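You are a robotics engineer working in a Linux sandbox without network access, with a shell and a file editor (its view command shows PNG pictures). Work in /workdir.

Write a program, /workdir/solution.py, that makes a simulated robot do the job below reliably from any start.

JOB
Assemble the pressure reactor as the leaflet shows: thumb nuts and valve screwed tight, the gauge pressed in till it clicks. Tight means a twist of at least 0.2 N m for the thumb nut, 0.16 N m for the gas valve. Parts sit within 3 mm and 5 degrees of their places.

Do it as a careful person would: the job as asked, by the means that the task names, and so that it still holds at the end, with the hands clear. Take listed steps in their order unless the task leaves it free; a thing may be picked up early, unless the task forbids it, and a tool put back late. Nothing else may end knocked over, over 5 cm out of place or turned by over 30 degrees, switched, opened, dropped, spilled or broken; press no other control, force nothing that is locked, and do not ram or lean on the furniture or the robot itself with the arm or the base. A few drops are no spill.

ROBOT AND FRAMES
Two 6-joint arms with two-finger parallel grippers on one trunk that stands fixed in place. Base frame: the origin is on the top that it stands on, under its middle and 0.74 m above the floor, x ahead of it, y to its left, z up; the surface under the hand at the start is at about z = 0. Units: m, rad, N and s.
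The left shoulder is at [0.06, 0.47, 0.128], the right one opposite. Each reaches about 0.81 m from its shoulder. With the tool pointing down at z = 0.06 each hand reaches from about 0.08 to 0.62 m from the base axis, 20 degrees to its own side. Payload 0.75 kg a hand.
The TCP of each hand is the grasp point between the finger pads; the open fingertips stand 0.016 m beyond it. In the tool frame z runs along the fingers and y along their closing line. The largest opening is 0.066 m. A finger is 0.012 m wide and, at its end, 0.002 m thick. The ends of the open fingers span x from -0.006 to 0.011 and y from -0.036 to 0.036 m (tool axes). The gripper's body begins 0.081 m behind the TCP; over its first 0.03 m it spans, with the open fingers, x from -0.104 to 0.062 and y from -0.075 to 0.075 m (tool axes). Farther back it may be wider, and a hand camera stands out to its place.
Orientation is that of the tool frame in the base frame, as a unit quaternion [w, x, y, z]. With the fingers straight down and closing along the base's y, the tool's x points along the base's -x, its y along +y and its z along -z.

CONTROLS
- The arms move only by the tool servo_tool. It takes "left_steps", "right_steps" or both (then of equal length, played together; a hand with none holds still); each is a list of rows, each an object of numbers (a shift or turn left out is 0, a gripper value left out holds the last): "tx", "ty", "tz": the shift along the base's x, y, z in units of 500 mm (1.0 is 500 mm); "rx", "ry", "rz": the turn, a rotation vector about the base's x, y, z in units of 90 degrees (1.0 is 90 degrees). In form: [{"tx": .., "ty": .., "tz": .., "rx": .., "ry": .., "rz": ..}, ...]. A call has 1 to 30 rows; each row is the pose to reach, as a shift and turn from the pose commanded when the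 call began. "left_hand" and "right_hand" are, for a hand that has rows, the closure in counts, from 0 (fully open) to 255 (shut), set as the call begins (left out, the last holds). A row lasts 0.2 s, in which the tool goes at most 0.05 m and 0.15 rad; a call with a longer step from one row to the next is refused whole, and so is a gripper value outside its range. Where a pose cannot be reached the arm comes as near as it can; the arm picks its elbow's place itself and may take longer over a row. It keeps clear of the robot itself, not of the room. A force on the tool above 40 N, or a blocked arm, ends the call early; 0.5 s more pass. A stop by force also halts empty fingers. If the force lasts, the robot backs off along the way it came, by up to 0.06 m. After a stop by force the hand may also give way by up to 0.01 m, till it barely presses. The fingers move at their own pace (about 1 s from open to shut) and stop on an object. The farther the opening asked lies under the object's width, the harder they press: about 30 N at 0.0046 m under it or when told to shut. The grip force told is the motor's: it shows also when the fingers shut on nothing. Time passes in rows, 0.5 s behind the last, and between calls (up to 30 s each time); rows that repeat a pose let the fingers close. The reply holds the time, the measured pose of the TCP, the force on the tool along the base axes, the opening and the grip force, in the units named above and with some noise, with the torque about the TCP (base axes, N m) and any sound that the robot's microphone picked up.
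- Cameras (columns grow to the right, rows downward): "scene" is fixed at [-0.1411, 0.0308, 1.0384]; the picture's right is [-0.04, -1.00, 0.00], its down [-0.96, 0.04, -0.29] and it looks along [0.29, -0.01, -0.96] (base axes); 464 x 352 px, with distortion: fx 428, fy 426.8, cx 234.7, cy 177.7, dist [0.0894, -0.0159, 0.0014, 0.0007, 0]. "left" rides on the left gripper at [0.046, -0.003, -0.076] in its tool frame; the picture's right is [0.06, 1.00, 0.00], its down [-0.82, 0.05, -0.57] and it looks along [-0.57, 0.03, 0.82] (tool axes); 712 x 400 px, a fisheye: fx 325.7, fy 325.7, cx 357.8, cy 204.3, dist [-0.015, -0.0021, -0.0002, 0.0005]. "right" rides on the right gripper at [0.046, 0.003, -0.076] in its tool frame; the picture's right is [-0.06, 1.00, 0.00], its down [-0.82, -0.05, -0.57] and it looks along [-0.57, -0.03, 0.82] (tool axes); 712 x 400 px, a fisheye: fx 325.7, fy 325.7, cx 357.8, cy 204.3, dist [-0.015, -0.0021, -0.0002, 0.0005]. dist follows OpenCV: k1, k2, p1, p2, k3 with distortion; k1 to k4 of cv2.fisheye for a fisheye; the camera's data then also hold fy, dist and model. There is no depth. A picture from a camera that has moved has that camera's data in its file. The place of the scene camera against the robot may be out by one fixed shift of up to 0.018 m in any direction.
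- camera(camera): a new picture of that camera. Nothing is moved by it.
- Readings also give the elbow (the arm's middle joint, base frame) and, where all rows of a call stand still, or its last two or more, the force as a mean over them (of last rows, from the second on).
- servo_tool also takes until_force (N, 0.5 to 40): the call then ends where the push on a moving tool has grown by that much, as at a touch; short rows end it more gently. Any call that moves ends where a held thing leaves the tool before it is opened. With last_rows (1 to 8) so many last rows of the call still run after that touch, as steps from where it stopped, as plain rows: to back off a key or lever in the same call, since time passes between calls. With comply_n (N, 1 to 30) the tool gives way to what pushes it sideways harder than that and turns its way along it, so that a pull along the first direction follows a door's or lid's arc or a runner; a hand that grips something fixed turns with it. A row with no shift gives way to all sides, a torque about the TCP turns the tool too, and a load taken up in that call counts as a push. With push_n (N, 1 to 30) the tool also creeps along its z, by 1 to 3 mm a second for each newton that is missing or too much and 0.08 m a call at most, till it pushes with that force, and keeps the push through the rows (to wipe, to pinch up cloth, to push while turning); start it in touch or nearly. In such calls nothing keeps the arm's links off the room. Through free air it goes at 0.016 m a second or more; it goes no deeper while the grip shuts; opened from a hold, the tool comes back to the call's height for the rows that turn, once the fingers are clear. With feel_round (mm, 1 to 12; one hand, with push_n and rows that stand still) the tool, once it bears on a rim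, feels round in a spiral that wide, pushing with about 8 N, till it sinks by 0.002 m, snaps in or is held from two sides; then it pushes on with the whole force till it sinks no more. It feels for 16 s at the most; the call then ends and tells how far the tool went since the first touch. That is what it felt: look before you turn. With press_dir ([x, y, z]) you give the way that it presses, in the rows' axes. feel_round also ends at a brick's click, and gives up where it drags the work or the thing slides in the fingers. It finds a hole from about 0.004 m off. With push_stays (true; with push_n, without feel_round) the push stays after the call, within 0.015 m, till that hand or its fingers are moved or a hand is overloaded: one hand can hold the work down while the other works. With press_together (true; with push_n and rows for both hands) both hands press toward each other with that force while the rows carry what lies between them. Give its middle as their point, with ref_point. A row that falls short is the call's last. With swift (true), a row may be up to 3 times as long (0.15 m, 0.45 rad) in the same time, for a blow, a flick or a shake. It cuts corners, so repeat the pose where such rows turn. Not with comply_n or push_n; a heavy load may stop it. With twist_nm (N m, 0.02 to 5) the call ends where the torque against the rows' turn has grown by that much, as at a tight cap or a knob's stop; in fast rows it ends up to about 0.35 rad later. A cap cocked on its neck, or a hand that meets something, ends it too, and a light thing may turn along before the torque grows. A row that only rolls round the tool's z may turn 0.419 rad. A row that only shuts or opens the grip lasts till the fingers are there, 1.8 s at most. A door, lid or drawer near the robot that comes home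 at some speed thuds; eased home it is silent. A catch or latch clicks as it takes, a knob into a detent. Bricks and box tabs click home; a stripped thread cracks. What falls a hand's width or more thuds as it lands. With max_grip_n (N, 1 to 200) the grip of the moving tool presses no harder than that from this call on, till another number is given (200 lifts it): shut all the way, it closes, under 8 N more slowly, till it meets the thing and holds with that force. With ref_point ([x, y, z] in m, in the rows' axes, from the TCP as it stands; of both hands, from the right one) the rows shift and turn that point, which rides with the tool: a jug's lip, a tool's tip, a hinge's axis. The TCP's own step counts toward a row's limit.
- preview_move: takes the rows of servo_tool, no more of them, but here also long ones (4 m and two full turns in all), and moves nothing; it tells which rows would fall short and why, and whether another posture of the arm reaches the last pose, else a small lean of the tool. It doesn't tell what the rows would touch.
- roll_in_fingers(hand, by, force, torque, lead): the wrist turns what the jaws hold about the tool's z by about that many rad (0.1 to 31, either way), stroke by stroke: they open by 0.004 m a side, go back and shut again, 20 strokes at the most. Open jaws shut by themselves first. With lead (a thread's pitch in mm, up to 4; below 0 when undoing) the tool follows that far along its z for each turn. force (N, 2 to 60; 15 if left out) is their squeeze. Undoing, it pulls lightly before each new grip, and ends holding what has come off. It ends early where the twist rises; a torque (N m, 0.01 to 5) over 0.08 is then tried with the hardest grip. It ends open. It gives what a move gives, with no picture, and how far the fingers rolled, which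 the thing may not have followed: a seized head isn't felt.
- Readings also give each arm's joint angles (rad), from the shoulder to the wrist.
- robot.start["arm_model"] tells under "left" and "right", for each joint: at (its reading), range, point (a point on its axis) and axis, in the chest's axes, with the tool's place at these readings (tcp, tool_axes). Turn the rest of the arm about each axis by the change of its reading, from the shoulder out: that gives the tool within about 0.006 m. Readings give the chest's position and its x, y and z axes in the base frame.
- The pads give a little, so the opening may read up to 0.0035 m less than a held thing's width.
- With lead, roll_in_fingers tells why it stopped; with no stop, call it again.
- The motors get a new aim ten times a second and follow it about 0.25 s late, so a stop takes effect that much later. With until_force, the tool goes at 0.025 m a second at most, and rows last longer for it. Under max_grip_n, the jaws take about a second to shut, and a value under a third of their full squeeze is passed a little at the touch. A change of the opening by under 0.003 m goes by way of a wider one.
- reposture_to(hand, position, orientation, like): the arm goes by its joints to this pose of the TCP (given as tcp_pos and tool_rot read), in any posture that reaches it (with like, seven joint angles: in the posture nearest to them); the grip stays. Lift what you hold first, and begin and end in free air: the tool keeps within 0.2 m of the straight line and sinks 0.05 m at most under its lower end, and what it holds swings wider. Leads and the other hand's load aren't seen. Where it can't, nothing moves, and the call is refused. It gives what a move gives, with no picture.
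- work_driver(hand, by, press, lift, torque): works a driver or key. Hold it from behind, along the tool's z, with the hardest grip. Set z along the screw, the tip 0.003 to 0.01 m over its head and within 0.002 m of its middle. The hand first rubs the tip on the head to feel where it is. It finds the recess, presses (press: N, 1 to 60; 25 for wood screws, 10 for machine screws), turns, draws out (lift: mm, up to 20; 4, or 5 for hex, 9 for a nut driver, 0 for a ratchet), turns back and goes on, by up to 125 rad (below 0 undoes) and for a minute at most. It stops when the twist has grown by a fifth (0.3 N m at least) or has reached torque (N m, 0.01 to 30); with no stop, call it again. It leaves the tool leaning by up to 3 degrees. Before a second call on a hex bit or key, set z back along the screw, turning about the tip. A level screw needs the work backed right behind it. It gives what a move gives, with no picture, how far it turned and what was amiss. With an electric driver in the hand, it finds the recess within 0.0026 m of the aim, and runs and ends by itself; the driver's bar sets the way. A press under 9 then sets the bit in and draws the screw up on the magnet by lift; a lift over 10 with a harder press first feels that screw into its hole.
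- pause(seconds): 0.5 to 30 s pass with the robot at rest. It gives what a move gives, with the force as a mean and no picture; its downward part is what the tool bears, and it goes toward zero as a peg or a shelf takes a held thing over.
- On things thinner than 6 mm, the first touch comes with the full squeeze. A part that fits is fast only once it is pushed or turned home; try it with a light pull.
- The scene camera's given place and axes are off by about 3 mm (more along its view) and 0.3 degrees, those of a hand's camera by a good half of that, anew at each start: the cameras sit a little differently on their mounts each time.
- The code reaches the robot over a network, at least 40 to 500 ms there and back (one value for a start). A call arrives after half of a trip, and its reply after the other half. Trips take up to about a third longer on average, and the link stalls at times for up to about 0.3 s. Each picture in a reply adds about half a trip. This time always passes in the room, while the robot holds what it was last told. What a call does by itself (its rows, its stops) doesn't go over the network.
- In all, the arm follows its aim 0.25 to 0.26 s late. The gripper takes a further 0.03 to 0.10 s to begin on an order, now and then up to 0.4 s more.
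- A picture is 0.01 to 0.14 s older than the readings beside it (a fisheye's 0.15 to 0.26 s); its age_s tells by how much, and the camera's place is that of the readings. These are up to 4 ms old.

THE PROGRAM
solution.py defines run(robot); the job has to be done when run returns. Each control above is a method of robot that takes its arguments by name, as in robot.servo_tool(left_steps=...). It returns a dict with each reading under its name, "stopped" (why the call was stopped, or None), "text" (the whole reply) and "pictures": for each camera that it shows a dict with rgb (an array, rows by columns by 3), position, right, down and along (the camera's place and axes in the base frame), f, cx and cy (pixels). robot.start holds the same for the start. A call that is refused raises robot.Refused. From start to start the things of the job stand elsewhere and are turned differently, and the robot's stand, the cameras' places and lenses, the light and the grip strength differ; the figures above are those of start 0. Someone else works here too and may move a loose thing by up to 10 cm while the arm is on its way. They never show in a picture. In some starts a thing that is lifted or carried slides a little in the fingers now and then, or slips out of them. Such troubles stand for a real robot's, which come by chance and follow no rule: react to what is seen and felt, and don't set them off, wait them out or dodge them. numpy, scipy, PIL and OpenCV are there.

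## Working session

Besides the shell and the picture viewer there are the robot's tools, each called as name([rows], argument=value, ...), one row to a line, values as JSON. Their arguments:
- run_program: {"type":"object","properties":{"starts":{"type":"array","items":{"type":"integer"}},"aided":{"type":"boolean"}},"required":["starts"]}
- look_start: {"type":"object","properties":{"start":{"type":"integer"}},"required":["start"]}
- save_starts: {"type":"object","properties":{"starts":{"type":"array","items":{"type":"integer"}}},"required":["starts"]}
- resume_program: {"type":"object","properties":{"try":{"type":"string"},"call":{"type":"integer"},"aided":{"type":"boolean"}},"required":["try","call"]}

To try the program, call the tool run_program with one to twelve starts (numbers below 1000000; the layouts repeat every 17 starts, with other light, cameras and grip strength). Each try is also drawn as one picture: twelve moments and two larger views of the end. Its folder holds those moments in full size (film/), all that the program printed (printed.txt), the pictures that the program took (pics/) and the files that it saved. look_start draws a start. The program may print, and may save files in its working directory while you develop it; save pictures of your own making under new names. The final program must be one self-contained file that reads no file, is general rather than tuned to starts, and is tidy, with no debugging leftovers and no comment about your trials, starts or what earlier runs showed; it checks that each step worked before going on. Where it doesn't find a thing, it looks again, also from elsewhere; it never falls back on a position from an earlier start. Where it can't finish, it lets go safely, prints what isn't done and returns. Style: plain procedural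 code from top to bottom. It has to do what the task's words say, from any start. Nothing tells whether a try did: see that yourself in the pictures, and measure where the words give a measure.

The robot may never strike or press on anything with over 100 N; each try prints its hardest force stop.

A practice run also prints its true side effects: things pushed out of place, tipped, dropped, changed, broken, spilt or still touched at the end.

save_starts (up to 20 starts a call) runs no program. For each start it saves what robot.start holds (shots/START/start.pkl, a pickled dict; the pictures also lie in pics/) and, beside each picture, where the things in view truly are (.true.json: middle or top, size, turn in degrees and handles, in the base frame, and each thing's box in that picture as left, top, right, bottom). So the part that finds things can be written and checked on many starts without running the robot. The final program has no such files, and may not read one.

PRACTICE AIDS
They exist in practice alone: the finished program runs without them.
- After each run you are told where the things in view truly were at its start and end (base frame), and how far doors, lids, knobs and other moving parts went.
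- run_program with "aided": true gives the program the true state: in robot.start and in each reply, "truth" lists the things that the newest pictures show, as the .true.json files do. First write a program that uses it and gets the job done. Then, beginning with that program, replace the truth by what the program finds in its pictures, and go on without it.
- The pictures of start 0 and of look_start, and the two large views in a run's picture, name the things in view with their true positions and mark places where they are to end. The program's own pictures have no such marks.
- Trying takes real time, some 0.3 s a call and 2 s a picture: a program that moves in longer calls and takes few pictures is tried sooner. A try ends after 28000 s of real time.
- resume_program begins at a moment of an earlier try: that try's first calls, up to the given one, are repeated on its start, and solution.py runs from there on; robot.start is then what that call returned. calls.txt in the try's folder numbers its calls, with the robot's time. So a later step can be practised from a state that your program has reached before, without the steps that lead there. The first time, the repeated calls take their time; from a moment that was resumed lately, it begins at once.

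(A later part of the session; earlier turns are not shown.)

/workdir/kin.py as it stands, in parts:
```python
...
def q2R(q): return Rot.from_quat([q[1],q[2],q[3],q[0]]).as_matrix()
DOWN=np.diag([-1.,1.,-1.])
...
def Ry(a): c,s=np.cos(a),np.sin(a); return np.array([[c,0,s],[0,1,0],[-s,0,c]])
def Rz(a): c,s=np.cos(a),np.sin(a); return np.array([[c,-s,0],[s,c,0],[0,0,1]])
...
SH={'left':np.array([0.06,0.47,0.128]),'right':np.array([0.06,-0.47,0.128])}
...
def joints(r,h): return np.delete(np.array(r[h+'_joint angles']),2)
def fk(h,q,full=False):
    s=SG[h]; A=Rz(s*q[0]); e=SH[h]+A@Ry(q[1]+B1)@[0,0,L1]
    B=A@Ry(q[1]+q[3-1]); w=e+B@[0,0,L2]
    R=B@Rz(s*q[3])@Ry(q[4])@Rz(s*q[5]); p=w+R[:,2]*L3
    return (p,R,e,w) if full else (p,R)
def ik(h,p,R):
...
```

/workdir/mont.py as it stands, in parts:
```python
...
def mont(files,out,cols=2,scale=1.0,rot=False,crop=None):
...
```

View /workdir/tmp/m.png

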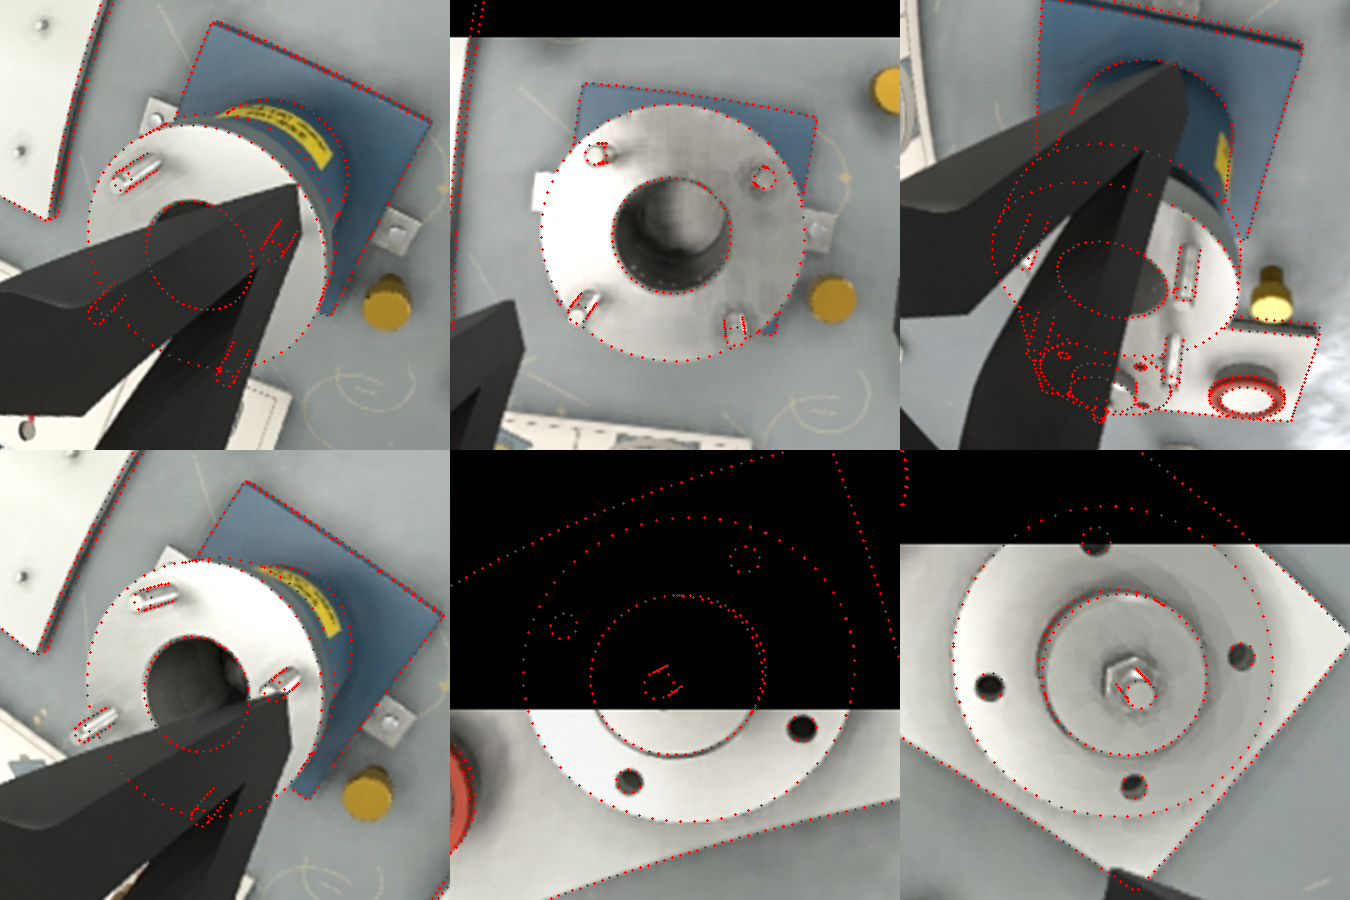

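```bash
cd /workdir; cat > exp.py <<'EOF'
import pickle,time
np.set_printoptions(linewidth=200,suppress=True)
LOG=[]; ST={}
OFF={}
FL=open('log.txt','w',buffering=1)
def say(*a): print(*a,file=FL)
def call(name,**kw):
    r=getattr(ST['robot'],name)(**kw); ST['n']=ST.get('n',0)+1
    if 'left_tcp_pos' in r: ST['r']=r
    return r
def readpose(h): r=ST['r']; return np.array(r[h+'_tcp_pos']),q2R(r[h+'_tool_rot'])
def readq(h):
    q=joints(ST['r'],h); k=ik(h,*readpose(h))
    return k if k is not None and abs(k-q).max()<.03 else q
def true(h): return fk(h,readq(h)+OFF[h])
def rows_for(p0,R0,poses):
    return [dict(zip(['tx','ty','tz','rx','ry','rz'],map(float,np.r_[(p-p0)/0.5,Rot.from_matrix(R@R0.T).as_rotvec()/(np.pi/2)]))) for p,R in poses]
def play(h,P,start,**kw):
    p0,R0=start
    while P:
        c,P=P[:18],P[18:]
        r=call('servo_tool',**{h+'_steps':rows_for(p0,R0,c)},**kw); p0,R0=c[-1]
        if r['stopped']: say('STOP',r['stopped']); break
    return r
def jmove(h,q1,hold=0,step=.045,**kw):
    q0=readq(h); n=1
    while True:
        P=[fk(h,q0+(q1-q0)*k/n) for k in range(n+1)]
        if all(np.linalg.norm(a[0]-b[0])<step and np.linalg.norm(Rot.from_matrix(a[1]@b[1].T).as_rotvec())<0.14 for a,b in zip(P,P[1:])): break
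        n+=1
    return play(h,P[1:]+[P[-1]]*hold,P[0],**kw)
def err(h,p,R):
    a,b=true(h); return (a-p)*1e3,Rot.from_matrix(b@R.T).as_rotvec()/D
def goto(h,p,R,n=0,tol=.5,**kw):
    p=np.array(p,float); q=ik(h,p,R); assert q is not None,(h,p)
    q=q-OFF[h]; r=jmove(h,q,**kw)
    for i in range(n):
        e,a=err(h,p,R)
        if np.linalg.norm(e)<tol and np.linalg.norm(a)<.5: break
        r=jmove(h,q)
    e,a=err(h,p,R); say(ST['n'],'goto',h,p.round(4),e.round(1),a.round(1),r[h+'_contact_force'],r[h+'_opening'],r['time'])
    return r
def line(h,d,n=None,**kw):
    p,R=true(h); d=np.array(d,float); n=n or max(1,int(np.ceil(np.linalg.norm(d)/.015))); q0=readq(h); 
    P=[fk(h,ik(h,p+d*k/n,R)-OFF[h]) for k in range(n+1)]
    r=play(h,P[1:],P[0],**kw); e,a=err(h,p+d,R); say(ST['n'],'line',h,d,true(h)[0].round(4),e.round(1),a.round(1),r[h+'_contact_force'],r[h+'_opening'],r['time'],sound(r)); return r
def sound(r): return [l for l in r['text'].split('\n') if not l.startswith(('left_','right_','chest','time','left joints','right joints'))]
def grip(h,c,**kw):
    r=call('servo_tool',**{h+'_steps':[{}],h+'_hand':c},**kw); say(ST['n'],'grip',h,c,r[h+'_opening'],r[h+'_grip_force'],r[h+'_contact_force'],r['time'],sound(r)); return r
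def snap(h,tag=''):
    c=call('camera',camera=h)
    LOG.append(dict(h=h,tag=tag,pic=c['pictures'][h],r={k:v for k,v in ST['r'].items() if k not in('pictures','text')},truth=c.get('truth')))
    pickle.dump(LOG,open('log.pkl','wb')); return c.get('truth')
def where(tr,name): say('   truth',[(t['centre'],t['yaw'],t['tilt'],t['foot_top_z']) for t in tr if t['name']==name])
def look(h,target,dist,az,el,tag='',roll=0):
    a=np.array([np.cos(az*D)*np.cos(el*D),np.sin(az*D)*np.cos(el*D),-np.sin(el*D)])
    R=Rz(az*D)@Ry((el-75)*D)@DOWN@Rz(roll*D)
    v=R@Ry(-40*D)@[0,0,1]
    p=np.array(target)-dist*v-R@[.046,0,-.076]
    goto(h,p,R,hold=2); snap(h,tag)
def begin(robot):
    ST['robot']=robot; ST['r']=robot.start
EOF
cat > body.py <<'EOF'
OFF.update(left=np.array([0.6,0.3,-0.2,-1.2,0.,-2.])*D,right=np.array([0.2,0.2,-0.6,-0.3,0.6,3.3])*D)
def step(h,rows):
    p,R=readpose(h); q=readq(h); t=ST['r']['time']
    r=call('servo_tool',**{h+'_steps':[dict(tx=a[0]/500,ty=a[1]/500,tz=a[2]/500) for a in rows]})
    say('step',np.round(rows[-1],1),len(rows),((readpose(h)[0]-p)*1e3).round(1),((readq(h)-q)/D).round(2),r[h+'_contact_force'],round(r['time']-t,1))
def run(robot):
    begin(robot)
    goto('right',[.2,-.3,.28],DOWN)
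    h='left'
    goto(h,[.285,.09,.24],DOWN)
    for i in range(5): step(h,[[0,0,0]])
    for k in range(3):
        for s in (1,-1):
            for i in range(8): step(h,[np.eye(3)[k]*s])
    for p in ([.26,.12,.2],[.31,.06,.2],[.31,.06,.17],[.2,.2,.15]):
        p=np.array(p); goto(h,p,DOWN)
        for i in range(5):
            jmove(h,ik(h,p,DOWN)-OFF[h]); say('   it',*[x.round(1) for x in err(h,p,DOWN)])
    goto(h,[.285,.09,.25],DOWN,n=3)
    for i in range(8): line(h,[0,0,-.01])
    for i in range(3): line(h,[0,0,.01])
    for c in [0,40,80,120,160,200,230,255,0]:
        grip(h,c); snap(h,'fing')
EOF
cat > mk.sh <<'EOF'
sed '/^if __name__/,$d' kin.py > solution.py; cat exp.py body.py >> solution.py
EOF
sh mk.sh
```

```text
(no output)
```

run_program(starts=[4], aided=true)

```text
start 4: the program ran to its end; ended at 102 s after 112 calls; force stops 0; side effects: none; picture: runs/004_start4/film.png
truly, at the start (base frame, m): white liner middle [0.379, 0.097, 0.046], turned -11.0 degrees; liner lid middle [0.057, 0.295, 0.008], turned 80.0 degrees; red gasket middle [0.165, 0.272, 0.029], turned -84.0 degrees; reactor head middle [0.275, 0.284, 0.041], turned -84.0 degrees; thumb nut middle [0.187, -0.017, 0.016], turned -78.0 degrees; thumb nut middle [0.1, -0.01, 0.016], turned 83.0 degrees; thumb nut middle [0.344, -0.221, 0.016], turned -156.0 degrees; thumb nut middle [0.2, -0.084, 0.028], turned -131.0 degrees; gas valve middle [0.36, 0.028, 0.03], turned -113.0 degrees; pressure gauge middle [0.159, 0.083, 0.038], turned -10.0 degrees; parts board middle [0.265, -0.11, 0.012], turned -90.0 degrees; parts board middle [0.23, 0.279, 0.016], turned -84.0 degrees; leaflet middle [0.522, 0.004, 0.133], turned -90.0 degrees; yellow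 sample tube middle [0.257, -0.415, 0.101], turned -90.0 degrees; green sample tube middle [0.309, -0.415, 0.101], turned -90.0 degrees; red sample tube middle [0.361, -0.415, 0.101], turned -90.0 degrees
truly, at the end (base frame, m): white liner middle [0.379, 0.097, 0.046], turned -11.0 degrees; liner lid middle [0.057, 0.295, 0.008], turned 80.0 degrees; red gasket middle [0.165, 0.272, 0.029], turned -84.0 degrees; reactor head middle [0.275, 0.284, 0.041], turned -84.0 degrees; thumb nut middle [0.187, -0.017, 0.016], turned -78.0 degrees; thumb nut middle [0.1, -0.01, 0.016], turned 83.0 degrees; thumb nut middle [0.344, -0.221, 0.016], turned -156.0 degrees; thumb nut middle [0.2, -0.084, 0.028], turned -131.0 degrees; gas valve middle [0.36, 0.028, 0.03], turned -113.0 degrees; pressure gauge middle [0.159, 0.083, 0.038], turned -10.0 degrees; yellow sample tube middle [0.257, -0.415, 0.101], turned -90.0 degrees; parts board middle [0.23, 0.279, 0.016], turned -84.0 degrees; leaflet middle [0.522, 0.004, 0.133], turned -90.0 degrees; red sample tube middle [0.361, -0.415, 0.101], turned -90.0 degrees; parts board middle [0.265, -0.11, 0.012], turned -90.0 degrees; blue sample tube middle [0.413, -0.415, 0.101], turned -90.0 degrees
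```

```bash
cd /workdir; cat runs/004_start4/log.txt
```

```text
1 goto right [ 0.2  -0.3   0.28] [0.6 4.6 9.2] [-0.   0.3 -0.2] [1.4, 2.4, 2.1] 0.066 2.1
2 goto left [0.285 0.09  0.24 ] [-4.5  6.9  3.4] [ 0.5 -0.5 -0.1] [-2.0, 4.8, -2.1] 0.066 3.2
step [0 0 0] 1 [ 0.  -0.9 -0.2] [ 0.01  0.01  0.02  0.11 -0.23  0.02] [-2.2, 3.8, -1.8] 0.9
step [0 0 0] 1 [ 0.  -0.2  0.1] [ 0.06 -0.   -0.02 -0.1  -0.04 -0.07] [-1.8, 3.4, -1.8] 0.9
step [0 0 0] 1 [ 0.1 -0.2  0.1] [ 0.    0.05 -0.1   0.    0.04  0.  ] [-1.7, 4.1, -0.8] 0.8
step [0 0 0] 1 [-0.3 -0.3 -0.1] [ 0.05  0.02 -0.01 -0.   -0.01  0.05] [-1.7, 2.8, -0.5] 0.9
step [0 0 0] 1 [ 0.  -0.1  0. ] [ 0.01  0.02 -0.03 -0.    0.01  0.01] [-0.9, 2.8, -0.8] 0.9
step [1. 0. 0.] 1 [ 1.1 -1.4 -1. ] [-0.03  0.37 -0.34  0.   -0.02 -0.03] [-3.6, 4.4, -3.1] 0.9
step [1. 0. 0.] 1 [ 1.8 -1.  -0.3] [-0.14  0.39 -0.52  0.    0.13 -0.02] [-2.9, 4.9, -3.4] 0.9
step [1. 0. 0.] 1 [ 1.3 -0.3  0. ] [-0.13  0.21 -0.31  0.    0.1  -0.12] [-3.5, 4.6, -3.5] 0.9
step [1. 0. 0.] 1 [ 1.4 -0.3  0.1] [-0.14  0.23 -0.35  0.    0.13 -0.14] [-3.7, 4.0, -3.0] 0.9
step [1. 0. 0.] 1 [ 1.3 -0.1  0.2] [-0.16  0.1  -0.19  0.06 -0.01 -0.16] [-3.4, 4.7, -3.3] 1.0
step [1. 0. 0.] 1 [ 1.2 -0.3 -0.1] [-0.11  0.2  -0.27  0.    0.08 -0.11] [-3.2, 3.6, -3.3] 0.8
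step [1. 0. 0.] 1 [1.7 0.  0.1] [-0.19  0.21 -0.33  0.    0.12 -0.19] [-2.6, 4.8, -3.4] 0.9
step [1. 0. 0.] 1 [1.2 0.1 0. ] [-0.14  0.13 -0.19  0.    0.06 -0.14] [-3.7, 4.5, -2.5] 0.9
step [-1. -0. -0.] 1 [ 0.1 -0.1  0.1] [-0.    0.04 -0.07  0.    0.04 -0.  ] [0.0, -0.5, 1.5] 0.9
step [-1. -0. -0.] 1 [ 0.   0.  -0.2] [ 0.   -0.01  0.05 -0.   -0.04 -0.  ] [-1.0, -2.1, 1.3] 0.9
step [-1. -0. -0.] 1 [ 0.1 -0.2 -0.2] [ 0.    0.04 -0.03 -0.   -0.02  0.  ] [1.3, -2.1, 2.8] 0.9
step [-1. -0. -0.] 1 [-0.7  0.5 -1.5] [ 0.05 -0.03  0.33 -0.02 -0.05  0.05] [2.4, -3.2, 2.1] 0.9
step [-1. -0. -0.] 1 [-1.2 -0.5 -0.9] [ 0.17 -0.08  0.29 -0.   -0.21  0.16] [1.9, -3.2, 2.0] 0.9
step [-1. -0. -0.] 1 [-0.6  0.2 -1.2] [ 0.03 -0.02  0.27  0.04 -0.09  0.04] [1.2, -3.8, 2.4] 0.9
step [-1. -0. -0.] 1 [-1.2 -0.8 -0.1] [ 0.21  0.09 -0.11 -0.06  0.12  0.21] [1.1, -2.3, 0.6] 0.8
step [-1. -0. -0.] 1 [-0.1  0.  -0.1] [ 0.01 -0.02  0.04 -0.   -0.03  0.01] [1.6, -2.5, 0.9] 0.9
step [0. 1. 0.] 1 [-0.2  0.2 -0.9] [-0.01  0.03  0.12  0.04 -0.   -0.01] [2.3, -4.0, 2.3] 0.9
step [0. 1. 0.] 1 [-0.3  0.5 -2. ] [-0.02 -0.07  0.49  0.04 -0.26 -0.02] [2.8, -3.1, 2.9] 0.9
step [0. 1. 0.] 1 [-0.2  0.5 -1. ] [-0.03 -0.03  0.23  0.04 -0.05 -0.14] [3.0, -4.4, 1.9] 0.9
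step [0. 1. 0.] 1 [-0.4  0.2 -1.2] [ 0.06 -0.04  0.29 -0.06 -0.15  0.16] [2.4, -4.2, 2.4] 1.1
step [0. 1. 0.] 1 [-0.3  0.2 -1.2] [ 0.    0.02  0.21  0.04 -0.07  0.  ] [2.5, -4.9, 2.1] 0.9
step [0. 1. 0.] 1 [-0.5  1.3 -2.8] [-0.02 -0.18  0.81 -0.02 -0.37 -0.03] [2.9, -5.7, 2.0] 0.9
step [0. 1. 0.] 1 [ 0.2  0.3 -0.1] [-0.04 -0.04  0.07 -0.   -0.04 -0.04] [3.3, -6.3, 1.8] 0.9
step [0. 1. 0.] 1 [ 0.   1.8 -0.1] [-0.12 -0.35  0.53 -0.   -0.18 -0.12] [3.8, -6.1, 2.8] 0.9
step [-0. -1. -0.] 1 [0.  0.2 0. ] [-0.01 -0.04  0.06 -0.   -0.02 -0.01] [1.4, -2.9, -0.1] 0.9
step [-0. -1. -0.] 1 [-0.1  0.   0.2] [ 0.01 -0.01 -0.03  0.    0.03  0.01] [0.5, 0.8, -0.8] 0.9
step [-0. -1. -0.] 1 [ 0.  -0.1  1.2] [-0.02 -0.03 -0.19  0.06  0.12 -0.01] [-0.7, 2.1, -2.0] 0.9
step [-0. -1. -0.] 1 [ 0.1 -0.2  1.3] [ 0.02 -0.04 -0.19 -0.04  0.08  0.02] [-1.5, 1.6, -2.8] 1.1
step [-0. -1. -0.] 1 [ 0.1 -0.7  2.6] [ 0.03  0.01 -0.52  0.02  0.25  0.04] [-1.4, 1.7, -3.5] 0.9
step [-0. -1. -0.] 1 [-0.2 -0.5  1.4] [ 0.08 -0.01 -0.25 -0.04  0.11  0.07] [-1.6, 3.9, -2.4] 0.9
step [-0. -1. -0.] 1 [-0.1 -0.6  1.1] [ 0.07  0.01 -0.23 -0.04  0.06  0.07] [-1.9, 3.1, -2.3] 0.9
step [-0. -1. -0.] 1 [-1.  -0.8  1.2] [ 0.14 -0.01 -0.22  0.06  0.13  0.15] [-1.8, 4.9, -2.9] 0.9
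step [0. 0. 1.] 1 [ 0.  -0.2  0.3] [-0.01 -0.03 -0.01  0.06 -0.06 -0.  ] [-2.0, 3.2, -2.8] 0.9
step [0. 0. 1.] 1 [-0.5 -0.1  1.6] [ 0.11 -0.04 -0.26 -0.1   0.23  0.1 ] [-2.5, 4.8, -2.4] 0.9
step [0. 0. 1.] 1 [ 0.1 -0.4  1.8] [-0.01  0.07 -0.45  0.06  0.28  0.  ] [-1.8, 3.7, -2.9] 0.9
step [0. 0. 1.] 1 [0.2 0.2 1.1] [-0.04  0.02 -0.24  0.    0.22 -0.03] [-3.2, 3.7, -3.3] 0.9
step [0. 0. 1.] 1 [ 0.  -1.   4.1] [ 0.11  0.09 -0.93 -0.08  0.52 -0.01] [-2.3, 4.0, -3.7] 0.9
step [0. 0. 1.] 1 [ 0.1 -0.1  0.1] [-0.    0.04 -0.07  0.    0.04 -0.  ] [-2.6, 5.2, -3.2] 0.8
step [0. 0. 1.] 1 [-0.1  0.4  0.5] [ 0.01  0.01 -0.11 -0.06  0.2   0.  ] [-2.3, 4.2, -3.2] 1.0
step [0. 0. 1.] 1 [0.2 0.1 0.6] [-0.06 -0.05 -0.04  0.06 -0.01 -0.05] [-2.7, 4.6, -2.8] 0.9
step [-0. -0. -1.] 1 [ 0.  -0.1  0.2] [ 0.01  0.03 -0.08  0.    0.05  0.01] [-2.8, 4.4, -3.5] 0.9
step [-0. -0. -1.] 1 [ 0.  -0.1  0.1] [ 0.01  0.02 -0.05  0.    0.03  0.01] [-0.8, 2.0, -0.2] 0.9
step [-0. -0. -1.] 1 [ 0.2 -0.5 -0.3] [-0.01  0.03  0.01  0.06 -0.14 -0.01] [0.4, 0.6, 0.9] 0.8
step [-0. -0. -1.] 1 [ 0.5 -0.6 -0.5] [-0.07 -0.    0.1   0.12 -0.3  -0.05] [1.1, -1.8, 2.4] 1.1
step [-0. -0. -1.] 1 [-0.2 -0.1 -1.4] [ 0.06  0.02  0.24 -0.06 -0.16  0.04] [0.8, -2.2, 1.8] 0.9
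step [-0. -0. -1.] 1 [ 0.1  0.1 -1.7] [ 0.01  0.01  0.31 -0.06 -0.22 -0.  ] [1.8, -2.5, 2.8] 0.9
step [-0. -0. -1.] 1 [ 0.1 -0.1 -1.1] [-0.   -0.01  0.22 -0.   -0.22 -0.01] [1.4, -3.1, 2.6] 0.9
step [-0. -0. -1.] 1 [-0.2 -0.2 -1.4] [ 0.02  0.09  0.13  0.04 -0.07  0.02] [1.1, -2.2, 1.9] 0.9
56 goto left [0.26 0.12 0.2 ] [ 1.4  0.4 -8.1] [1.2 0.5 0.1] [2.5, -4.5, 2.1] 0.066 52.3
   it [-1.3  1.3 -2.1] [0.1 0.4 0.2]
   it [-1.7  1.  -1.8] [-0.   0.4  0.2]
   it [ 0.2 -0.3  2.4] [-0.  -0.3  0.2]
   it [ 0.9 -1.1  2.4] [-0.4 -0.7 -0.3]
   it [-0.7 -1.7  2.6] [-0.5 -0.2 -0.1]
62 goto left [0.31 0.06 0.2 ] [-3.2  2.7  4. ] [-0.6 -0.1  0. ] [-2.3, 4.6, -2.7] 0.066 58.1
   it [-0.3 -1.5 -0.2] [0.  0.1 0. ]
   it [ 0.6 -1.3 -0.4] [0.  0.1 0. ]
   it [ 1.9 -0.6 -0.5] [0.  0.1 0. ]
   it [ 1.5 -0.1 -1.5] [0.1 0.2 0. ]
   it [ 1.5  0.  -1.7] [0.1 0.2 0. ]
68 goto left [0.31 0.06 0.17] [-0.   0.9 -5.1] [ 0.8  0.6 -0.1] [2.8, -5.3, 0.5] 0.066 63.4
   it [-0.   0.5 -5.9] [ 0.8  0.3 -0.1]
   it [ 0.4 -0.6  0.9] [-0.3 -0.4  0.4]
   it [-0.4  0.2  1. ] [-0.1 -0.2  0.1]
   it [-0.6  0.2  1.2] [-0.1 -0.2 -0.1]
   it [-0.7  0.2  1.4] [-0.1 -0.2 -0.1]
74 goto left [0.2  0.2  0.15] [ 4.5 -1.7 11.7] [-0.4 -0.1  0.1] [2.0, -2.7, 1.1] 0.066 69.6
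   it [-1.3  2.1 -1.7] [-0.3 -0.1  0. ]
   it [-2.8  3.4 -1.5] [0.1 0.  0. ]
   it [-1.3  0.4  2.2] [-0.4 -0.1  0. ]
   it [-0.3 -0.4  1.4] [-0.2 -0.1 -0.3]
   it [-0.1 -0.7  0.9] [-0.1 -0.1 -0.3]
83 goto left [0.285 0.09  0.25 ] [ 1.5 -1.  -2.2] [0.2 0.2 0.1] [2.0, -3.0, 2.3] 0.066 78.5
84 line left [ 0.    0.   -0.01] [0.2865 0.0893 0.2344] [ 0.   0.3 -3.4] [ 0.7  0.2 -0. ] [2.1, -4.4, 2.1] 0.066 79.4 []
85 line left [ 0.    0.   -0.01] [0.2868 0.0891 0.2223] [ 0.3 -0.2 -2.1] [ 0.2  0.1 -0. ] [2.8, -5.4, 2.8] 0.066 80.3 []
86 line left [ 0.    0.   -0.01] [0.2877 0.0902 0.2104] [ 0.8  1.  -1.9] [ 0.3  0.2 -0. ] [2.4, -5.8, 2.7] 0.066 81.2 []
87 line left [ 0.    0.   -0.01] [0.2876 0.0908 0.1998] [-0.1  0.6 -0.6] [ 0. -0. -0.] [3.6, -5.7, 1.4] 0.066 82.1 []
88 line left [ 0.    0.   -0.01] [0.287  0.0915 0.1897] [-0.6  0.7 -0.1] [-0.1 -0.   0.1] [3.3, -4.8, 2.4] 0.066 82.9 []
89 line left [ 0.    0.   -0.01] [0.287  0.0919 0.1797] [-0.   0.4  0. ] [-0.  0. -0.] [3.3, -4.8, 0.7] 0.066 84.0 []
90 line left [ 0.    0.   -0.01] [0.2862 0.0935 0.1698] [-0.8  1.6  0.1] [-0.   0.  -0.2] [2.0, -5.4, 2.0] 0.066 84.9 []
91 line left [ 0.    0.   -0.01] [0.2864 0.0931 0.163 ] [ 0.3 -0.4  3.2] [-0.3 -0.2 -0. ] [1.9, -4.2, 0.4] 0.066 85.8 []
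92 line left [0.   0.   0.01] [0.285  0.0961 0.1653] [-1.5  2.9 -7.7] [0.8 0.5 0. ] [-1.2, 0.2, -3.4] 0.066 86.7 []
93 line left [0.   0.   0.01] [0.2851 0.0959 0.1746] [ 0.1 -0.1 -0.7] [0.1 0.1 0. ] [0.0, 0.8, -2.7] 0.066 87.7 []
94 line left [0.   0.   0.01] [0.2856 0.0951 0.1861] [ 0.5 -0.8  1.5] [-0.2 -0.1  0. ] [-0.4, 0.4, -1.9] 0.066 88.6 []
95 grip left 0 0.066 0.1 [-0.4, 0.4, -1.3] 89.5 []
97 grip left 40 0.0559 0.1 [0.5, -0.7, -1.0] 90.9 []
99 grip left 80 0.0452 0.0 [0.1, -1.3, -1.5] 92.3 []
101 grip left 120 0.035 0.0 [0.9, -2.1, -0.4] 93.7 []
103 grip left 160 0.0247 0.0 [1.0, -0.1, -0.1] 95.1 []
105 grip left 200 0.0139 0.0 [1.4, -3.8, 0.1] 96.5 []
107 grip left 230 0.0058 0.2 [0.8, 0.4, -1.1] 97.8 []
109 grip left 255 0.0001 18.5 [1.5, -2.9, 0.5] 99.2 []
111 grip left 0 0.066 0.1 [0.8, -3.1, -0.7] 101.2 []
```

```bash
cd /workdir
python3 - <<'EOF'
s=open('/workdir/exp.py').read()
s=s.replace("R=Rz(az*D)@Ry((el-75)*D)@DOWN@Rz(roll*D)","R=Rz(az*D)@Ry((el-66)*D)@DOWN").replace("v=R@Ry(-40*D)@[0,0,1]","v=R@Ry(-24*D)@[0,0,1]")
open('/workdir/exp.py','w').write(s)
EOF
cat > body.py <<'EOF'
OFF.update(left=np.array([0.6,0.3,-0.2,-1.2,0.,-2.])*D,right=np.array([0.2,0.2,-0.6,-0.3,0.6,3.3])*D)
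C=np.array([.285,.09,0]); Z=np.array([0,0,1.])
def run(robot):
    begin(robot); h='left'; Y=Rz(90*D)@DOWN
    goto('right',[.2,-.25,.28],DOWN)
    goto(h,[.3,.25,.28],Y)
    look('right',C+Z*.11,.19,85,30,'reactor'); look('right',C+Z*.11,.19,85,5,'reactor')
    goto(h,[.379,.097,.2],Y); goto(h,[.379,.097,.12],Y,n=3); snap(h,'liner')
    goto(h,[.379,.097,.094],Y,n=3); snap(h,'liner')
    grip(h,255,max_grip_n=20); snap(h,'liner held')
    line(h,[0,0,.16]); where(snap('right','liner side'),'white liner')
    goto(h,C+Z*.235,Y,n=2); snap(h,'liner over')
    goto(h,C+Z*.212,Y,n=4); snap(h,'liner over'); where(snap('right','liner side'),'white liner')
    for i in range(4): line(h,[0,0,-.006])
    where(snap('right','liner side'),'white liner')
    line(h,[0,0,-.06],until_force=8)
    where(snap('right','liner side'),'white liner'); snap(h,'liner in')
    grip(h,0); line(h,[0,0,.06]);snap(h,'liner in'); where(snap('right','liner in'),'white liner')
    Y=Rz(0)@DOWN
    goto(h,[.2,.25,.2],Y); goto(h,[.057,.295,.1],Y); goto(h,[.057,.295,.05],Y,n=2); snap(h,'lid')
    goto(h,[.057,.295,.024],Y,n=3); snap(h,'lid'); grip(h,255,max_grip_n=20); line(h,[0,0,.16]);  snap(h,'lid held')
    goto(h,C+Z*.2,Y); where(snap('right','lid side'),'liner lid')
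    goto(h,C+Z*.16,Y,n=4); snap(h,'lid over'); where(snap('right','lid side'),'liner lid')
EOF
sh mk.sh
```

```text
(no output)
```

run_program(starts=[4], aided=true)

```text
start 4: the program ran to its end; ended at 70 s after 67 calls; force stops 1, the hardest at 40 N; side effects: pr liner is still touched; pr lid is still touched; picture: runs/005_start4/film.png
truly, at the start (base frame, m): white liner middle [0.379, 0.097, 0.046], turned -11.0 degrees; liner lid middle [0.057, 0.295, 0.008], turned 80.0 degrees; red gasket middle [0.165, 0.272, 0.029], turned -84.0 degrees; reactor head middle [0.275, 0.284, 0.041], turned -84.0 degrees; thumb nut middle [0.187, -0.017, 0.016], turned -78.0 degrees; thumb nut middle [0.1, -0.01, 0.016], turned 83.0 degrees; thumb nut middle [0.344, -0.221, 0.016], turned -156.0 degrees; thumb nut middle [0.2, -0.084, 0.028], turned -131.0 degrees; gas valve middle [0.36, 0.028, 0.03], turned -113.0 degrees; pressure gauge middle [0.159, 0.083, 0.038], turned -10.0 degrees; parts board middle [0.265, -0.11, 0.012], turned -90.0 degrees; parts board middle [0.23, 0.279, 0.016], turned -84.0 degrees; leaflet middle [0.522, 0.004, 0.133], turned -90.0 degrees; yellow sample tube middle [0.257, -0.415, 0.101], turned -90.0 degrees; green sample tube middle [0.309, -0.415, 0.101], turned -90.0 degrees; red sample tube middle [0.361, -0.415, 0.101], turned -90.0 degrees
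truly, at the end (base frame, m): white liner middle [0.284, 0.119, 0.134], turned -10.0 degrees; liner lid middle [0.287, 0.09, 0.161], turned 81.0 degrees; red gasket middle [0.165, 0.272, 0.029], turned -84.0 degrees; reactor head middle [0.275, 0.284, 0.041], turned -84.0 degrees; thumb nut middle [0.187, -0.017, 0.016], turned -78.0 degrees; thumb nut middle [0.1, -0.01, 0.016], turned 83.0 degrees; thumb nut middle [0.344, -0.221, 0.016], turned -156.0 degrees; thumb nut middle [0.2, -0.084, 0.028], turned -131.0 degrees; gas valve middle [0.36, 0.028, 0.03], turned -113.0 degrees; pressure gauge middle [0.159, 0.083, 0.038], turned -10.0 degrees; parts board middle [0.265, -0.11, 0.012], turned -90.0 degrees; leaflet middle [0.522, 0.004, 0.133], turned -90.0 degrees; parts board middle [0.23, 0.279, 0.016], turned -84.0 degrees; tube holder middle [0.335, -0.415, 0.026], turned -90.0 degrees; blue sample tube middle [0.413, -0.415, 0.101], turned -90.0 degrees
```

```bash
cd /workdir; cat runs/005_start4/log.txt; cat > lg.py <<'EOF'
import pickle,sys,mont,cv2
L=pickle.load(open(sys.argv[1]+'/log.pkl','rb')); I=[int(a) for a in sys.argv[4:]] or range(len(L)); ims=[]
for i in I:
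    im=L[i]['pic']['rgb'][::-1,::-1,::-1][40:,130:-130].copy(); cv2.putText(im,'%d %s %s'%(i,L[i]['h'][0],L[i].get('tag','')),(4,22),0,.7,(0,0,255),2); ims.append(im)
mont.mont(ims,'tmp/m.png',int(sys.argv[2]),float(sys.argv[3]))
EOF
python3 lg.py runs/005_start4 5 0.7
```

```text
1 goto right [ 0.2  -0.25  0.28] [1.9 4.1 6.8] [-0.2  0.3 -0.2] [1.3, 2.9, 2.1] 0.066 1.9
2 goto left [0.3  0.25 0.28] [ 2.  -3.8 -0.6] [ 2.1  0.4 -0.6] [3.8, -2.7, 2.8] 0.066 5.0
3 goto right [0.2778 0.0077 0.1706] [-3.2 -7.2 -3.5] [-0.   1.4  0.5] [-1.6, -3.0, 0.8] 0.066 8.9
5 goto right [ 0.2762 -0.0101  0.1299] [ 0.5  4.4 -7.6] [0.  0.2 0.6] [1.8, 1.8, -1.0] 0.066 11.5
7 goto left [0.379 0.097 0.2  ] [-2.7  9.6  4.9] [ 0.2 -0.4  0.2] [-3.6, 4.7, -2.3] 0.066 13.4
11 goto left [0.379 0.097 0.12 ] [-1.   1.3 -5.2] [0.7 0.8 0.1] [-1.2, 0.8, -2.3] 0.066 17.6
16 goto left [0.379 0.097 0.094] [ 2.2 -0.7  5.7] [-0.8 -0.7  1.1] [11.7, -9.4, 3.2] 0.0631 21.5
18 grip left 255 0.0431 18.2 [2.6, -1.3, 7.0] 23.3 []
20 line left [0.   0.   0.16] [0.373  0.1006 0.2474] [-1.7  1.2 -7.6] [ 0.8  0.7 -0.2] [-4.9, 6.2, -4.8] 0.0431 26.6 []
   truth [([0.373, 0.098, 0.198], -12.0, 1, [0.153, 0.244])]
24 goto left [0.285 0.09  0.235] [-1.1  0.6 -0.9] [ 0.1 -0.1  0.1] [0.8, 1.1, -3.5] 0.0427 30.0
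30 goto left [0.285 0.09  0.212] [-0.   0.7  2.2] [-0.  -0.1 -0. ] [-1.8, 3.5, -2.9] 0.0427 34.9
   truth [([0.286, 0.088, 0.165], -10.0, 1, [0.119, 0.211])]
33 line left [ 0.     0.    -0.006] [0.2863 0.0876 0.2131] [ 1.3 -3.1  4.9] [-0.9 -0.4 -0. ] [1.0, -2.3, 0.5] 0.0427 36.4 []
34 line left [ 0.     0.    -0.006] [0.2869 0.0871 0.2069] [ 0.7 -0.5 -0.2] [-0.2 -0.   0.1] [1.6, -2.5, 8.0] 0.0427 37.3 []
35 line left [ 0.     0.    -0.006] [0.287  0.0876 0.2065] [0.1 0.5 5.6] [-0.6 -0.3 -0. ] [2.2, -2.4, 12.1] 0.0426 38.2 []
36 line left [ 0.     0.    -0.006] [0.2871 0.0871 0.2058] [ 0.1 -0.5  5.3] [-0.6 -0.5 -0. ] [1.7, -1.4, 14.6] 0.0426 39.1 []
   truth [([0.288, 0.084, 0.157], -12.0, 2, [0.111, 0.204])]
STOP stopped in row 2 (left hand): the force on the tool changed by as much as was asked; the commanded pose now lies on the row's line, as far along as the tool got
38 line left [ 0.    0.   -0.06] [0.2857 0.0896 0.2016] [-1.5  2.4 55.8] [-0.6 -0.2 -0.3] [-3.6, 4.4, -3.2] 0.0424 41.0 ["stopped in row 2 (left hand): the force on the tool changed by as much as was asked; the commanded pose now lies on the row's line, as far along as the tool got"]
   truth [([0.286, 0.086, 0.158], -13.0, 3, [0.111, 0.205])]
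41 grip left 0 0.0656 0.0 [-2.1, 2.7, -1.5] 42.8 []
42 line left [0.   0.   0.06] [0.2859 0.0897 0.2651] [0.1 0.7 3.1] [-0.6 -0.2  0.3] [-2.6, 4.3, -2.7] 0.0656 44.3 []
   truth [([0.285, 0.118, 0.134], -10.0, 83, [0.106, 0.163])]
45 goto left [0.2  0.25 0.2 ] [ 1.  -4.7  2.1] [0.6 1.3 0.2] [1.5, -2.8, 1.4] 0.0656 48.0
46 goto left [0.057 0.295 0.1  ] [1.7 3.1 6.8] [-0.  -0.3  0.2] [0.3, -2.6, 1.0] 0.0656 49.7
49 goto left [0.057 0.295 0.05 ] [ 0.6  3.2 -3.2] [ 0.6 -0.2 -0.1] [-0.9, 2.4, -1.5] 0.0656 52.6
54 goto left [0.057 0.295 0.024] [-0.1  1.3 -2. ] [0.3 0.1 0.2] [0.1, -1.3, -0.1] 0.0656 56.6
56 grip left 255 0.0427 18.1 [0.0, 0.3, 1.8] 58.4 []
57 line left [0.   0.   0.16] [0.0573 0.2968 0.1764] [ 0.8  0.2 -5.4] [ 1.  -0.3  0.1] [-0.8, -0.8, -2.9] 0.0427 61.4 []
59 goto left [0.285 0.09  0.2  ] [ 1.2 -2.5  2. ] [-0.7  0.8 -0.2] [-1.6, 3.6, -2.4] 0.0427 64.0
   truth [([0.286, 0.087, 0.189], 81.0, 2, [0.18, 0.197])]
STOP stopped in row 1 (left hand): the force on the tool passed its limit at 40 N (the readings are from after the stop); the commanded pose is now the measured one
65 goto left [0.285 0.09  0.16 ] [ 2.4 -0.6 12.2] [-1.4 -1.1 -0.2] [-0.1, 2.0, 17.6] 0.0429 69.3
   truth [([0.287, 0.09, 0.161], 81.0, 4, [0.152, 0.17])]
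```

View /workdir/tmp/m.png

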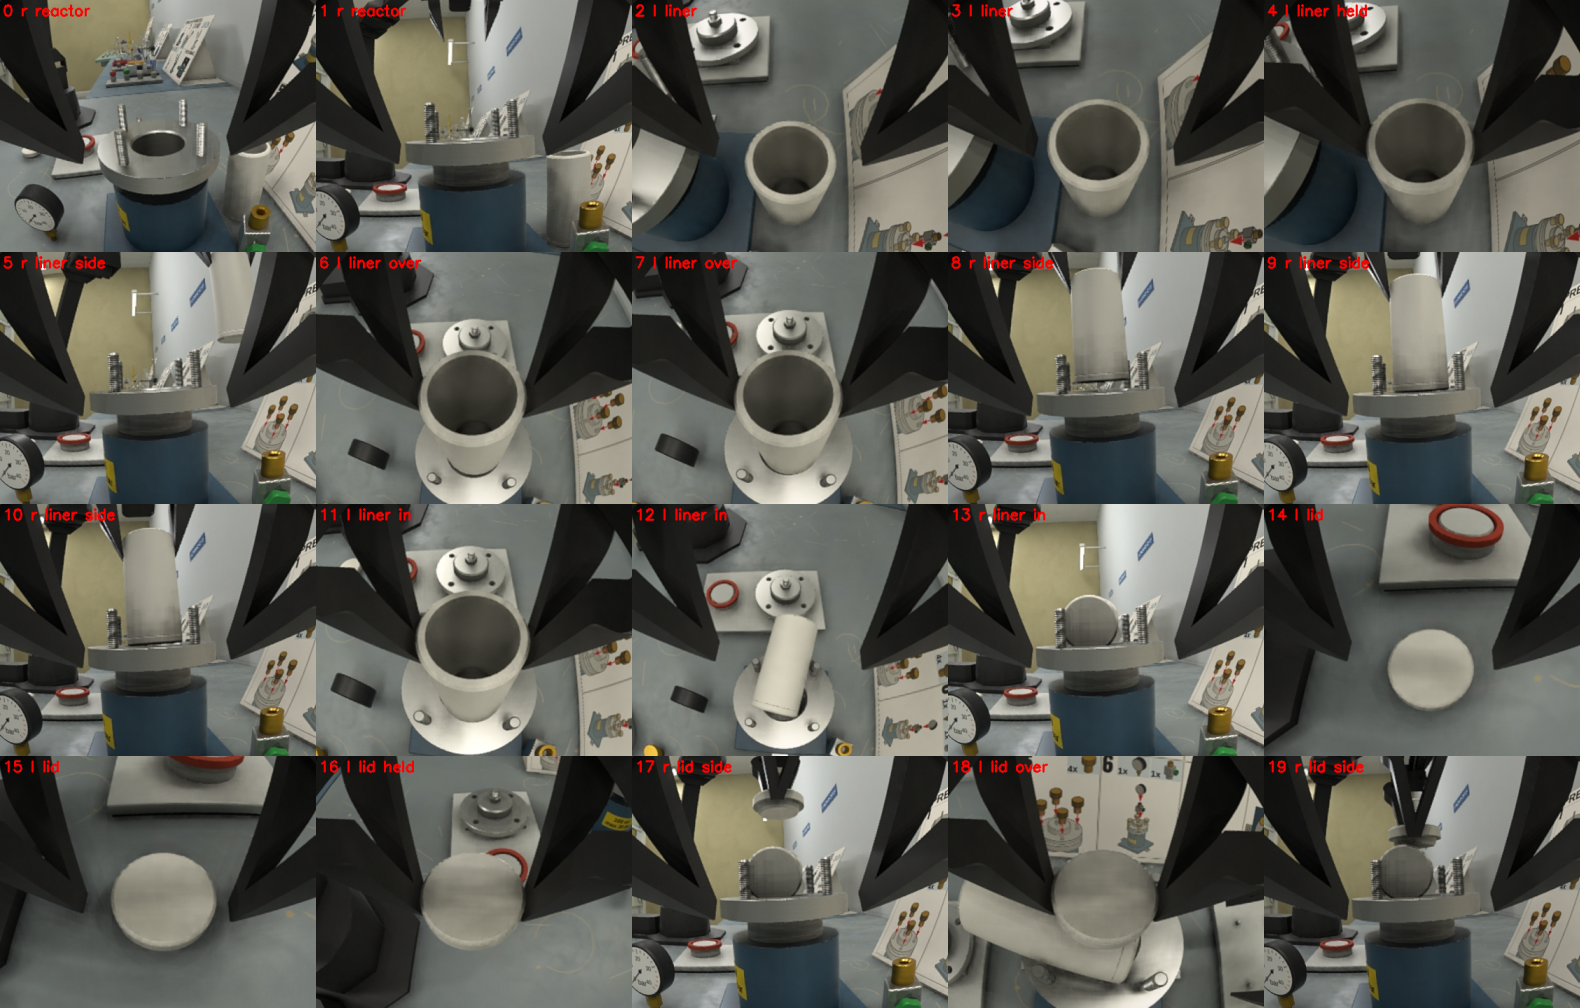

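```bash
cd /workdir; cat > body.py <<'EOF'
OFF.update(left=np.zeros(6),right=np.zeros(6))
CM={}; REC=[]
def send(h,Q,tag='',**kw):
    P=[fk(h,q) for q in Q]
    while P:
        c,P=P[:20],P[20:]
        r=call('servo_tool',**{h+'_steps':rows_for(*CM[h],c)},**kw); CM[h]=c[-1]
    e=(readq(h)-Q[-1])/D; REC.append((tag,Q[-1],readq(h),r[h+'_contact_force'],r[h+'_wrist_torque']))
    say(tag,e.round(2),((readpose(h)[0]-CM[h][0])*1e3).round(1),r[h+'_contact_force'],r['time'])
def far(h,q,tag='far'):
    q0=ik(h,*CM[h]); n=int(abs(q-q0).max()/.06)+1; send(h,[q0+(q-q0)*k/n for k in range(1,n+1)],tag)
def run(robot):
    begin(robot); h='left'
    for a in SH: CM[a]=readpose(a)
    far('right',ik('right',np.array([.2,-.3,.28]),DOWN))
    q=ik(h,np.array([.27,.09,.22]),DOWN); far(h,q); sg=np.array([1,1,-1,1,1,1.])
    for s,n in((1,10),(-1,12)):
        for i in range(n): q=q+s*sg*.3*D; send(h,[q],'step%+d'%s)
    for i in range(3): send(h,[q]*10,'hold')
    for s in(1,-1):
        q=q+s*sg*3*D; send(h,[q-s*sg*3*D*(1-k/10) for k in range(1,11)],'slow%+d'%s)
    A=np.array([1,1.3,2,2,2,1.5])*D*sg
    for p in([.27,.09,.22],[.3,.06,.2],[.2,.2,.15]):
        q=ik(h,np.array(p),DOWN)
        for per,n,a in((1,10,1),(1,20,1),(2,20,1),(1,10,1.5)):
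            far(h,q+np.random.default_rng(n+per).choice([-1,1],6)*3*D,'away'); far(h,q,'back')
            send(h,[q+a*A*(1-k//per*per/n)*(-1)**(k//per) for k in range(n)][:19]+[q],'dither %d %d %.1f'%(per,n,a))
    pickle.dump(REC,open('rec.pkl','wb'))
EOF
sh mk.sh
```

```text
(no output)
```

run_program(starts=[4])

```text
start 4: the program ran to its end; ended at 111 s after 65 calls; force stops 0; side effects: none; picture: runs/006_start4/film.png
truly, at the start (base frame, m): white liner middle [0.379, 0.097, 0.046], turned -11.0 degrees; liner lid middle [0.057, 0.295, 0.008], turned 80.0 degrees; red gasket middle [0.165, 0.272, 0.029], turned -84.0 degrees; reactor head middle [0.275, 0.284, 0.041], turned -84.0 degrees; thumb nut middle [0.187, -0.017, 0.016], turned -78.0 degrees; thumb nut middle [0.1, -0.01, 0.016], turned 83.0 degrees; thumb nut middle [0.344, -0.221, 0.016], turned -156.0 degrees; thumb nut middle [0.2, -0.084, 0.028], turned -131.0 degrees; gas valve middle [0.36, 0.028, 0.03], turned -113.0 degrees; pressure gauge middle [0.159, 0.083, 0.038], turned -10.0 degrees; parts board middle [0.265, -0.11, 0.012], turned -90.0 degrees; parts board middle [0.23, 0.279, 0.016], turned -84.0 degrees; leaflet middle [0.522, 0.004, 0.133], turned -90.0 degrees; yellow sample tube middle [0.257, -0.415, 0.101], turned -90.0 degrees; green sample tube middle [0.309, -0.415, 0.101], turned -90.0 degrees; red sample tube middle [0.361, -0.415, 0.101], turned -90.0 degrees
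truly, at the end (base frame, m): white liner middle [0.379, 0.097, 0.046], turned -11.0 degrees; liner lid middle [0.057, 0.295, 0.008], turned 80.0 degrees; red gasket middle [0.165, 0.272, 0.029], turned -84.0 degrees; reactor head middle [0.275, 0.284, 0.041], turned -84.0 degrees; thumb nut middle [0.187, -0.017, 0.016], turned -78.0 degrees; thumb nut middle [0.1, -0.01, 0.016], turned 83.0 degrees; thumb nut middle [0.344, -0.221, 0.016], turned -156.0 degrees; thumb nut middle [0.2, -0.084, 0.028], turned -131.0 degrees; gas valve middle [0.36, 0.028, 0.03], turned -113.0 degrees; pressure gauge middle [0.159, 0.083, 0.038], turned -10.0 degrees; parts board middle [0.23, 0.279, 0.016], turned -84.0 degrees; yellow sample tube middle [0.257, -0.415, 0.101], turned -90.0 degrees; green sample tube middle [0.309, -0.415, 0.101], turned -90.0 degrees; red sample tube middle [0.361, -0.415, 0.101], turned -90.0 degrees; blue sample tube middle [0.413, -0.415, 0.101], turned -90.0 degrees; tube holder middle [0.335, -0.415, 0.026], turned -90.0 degrees
```

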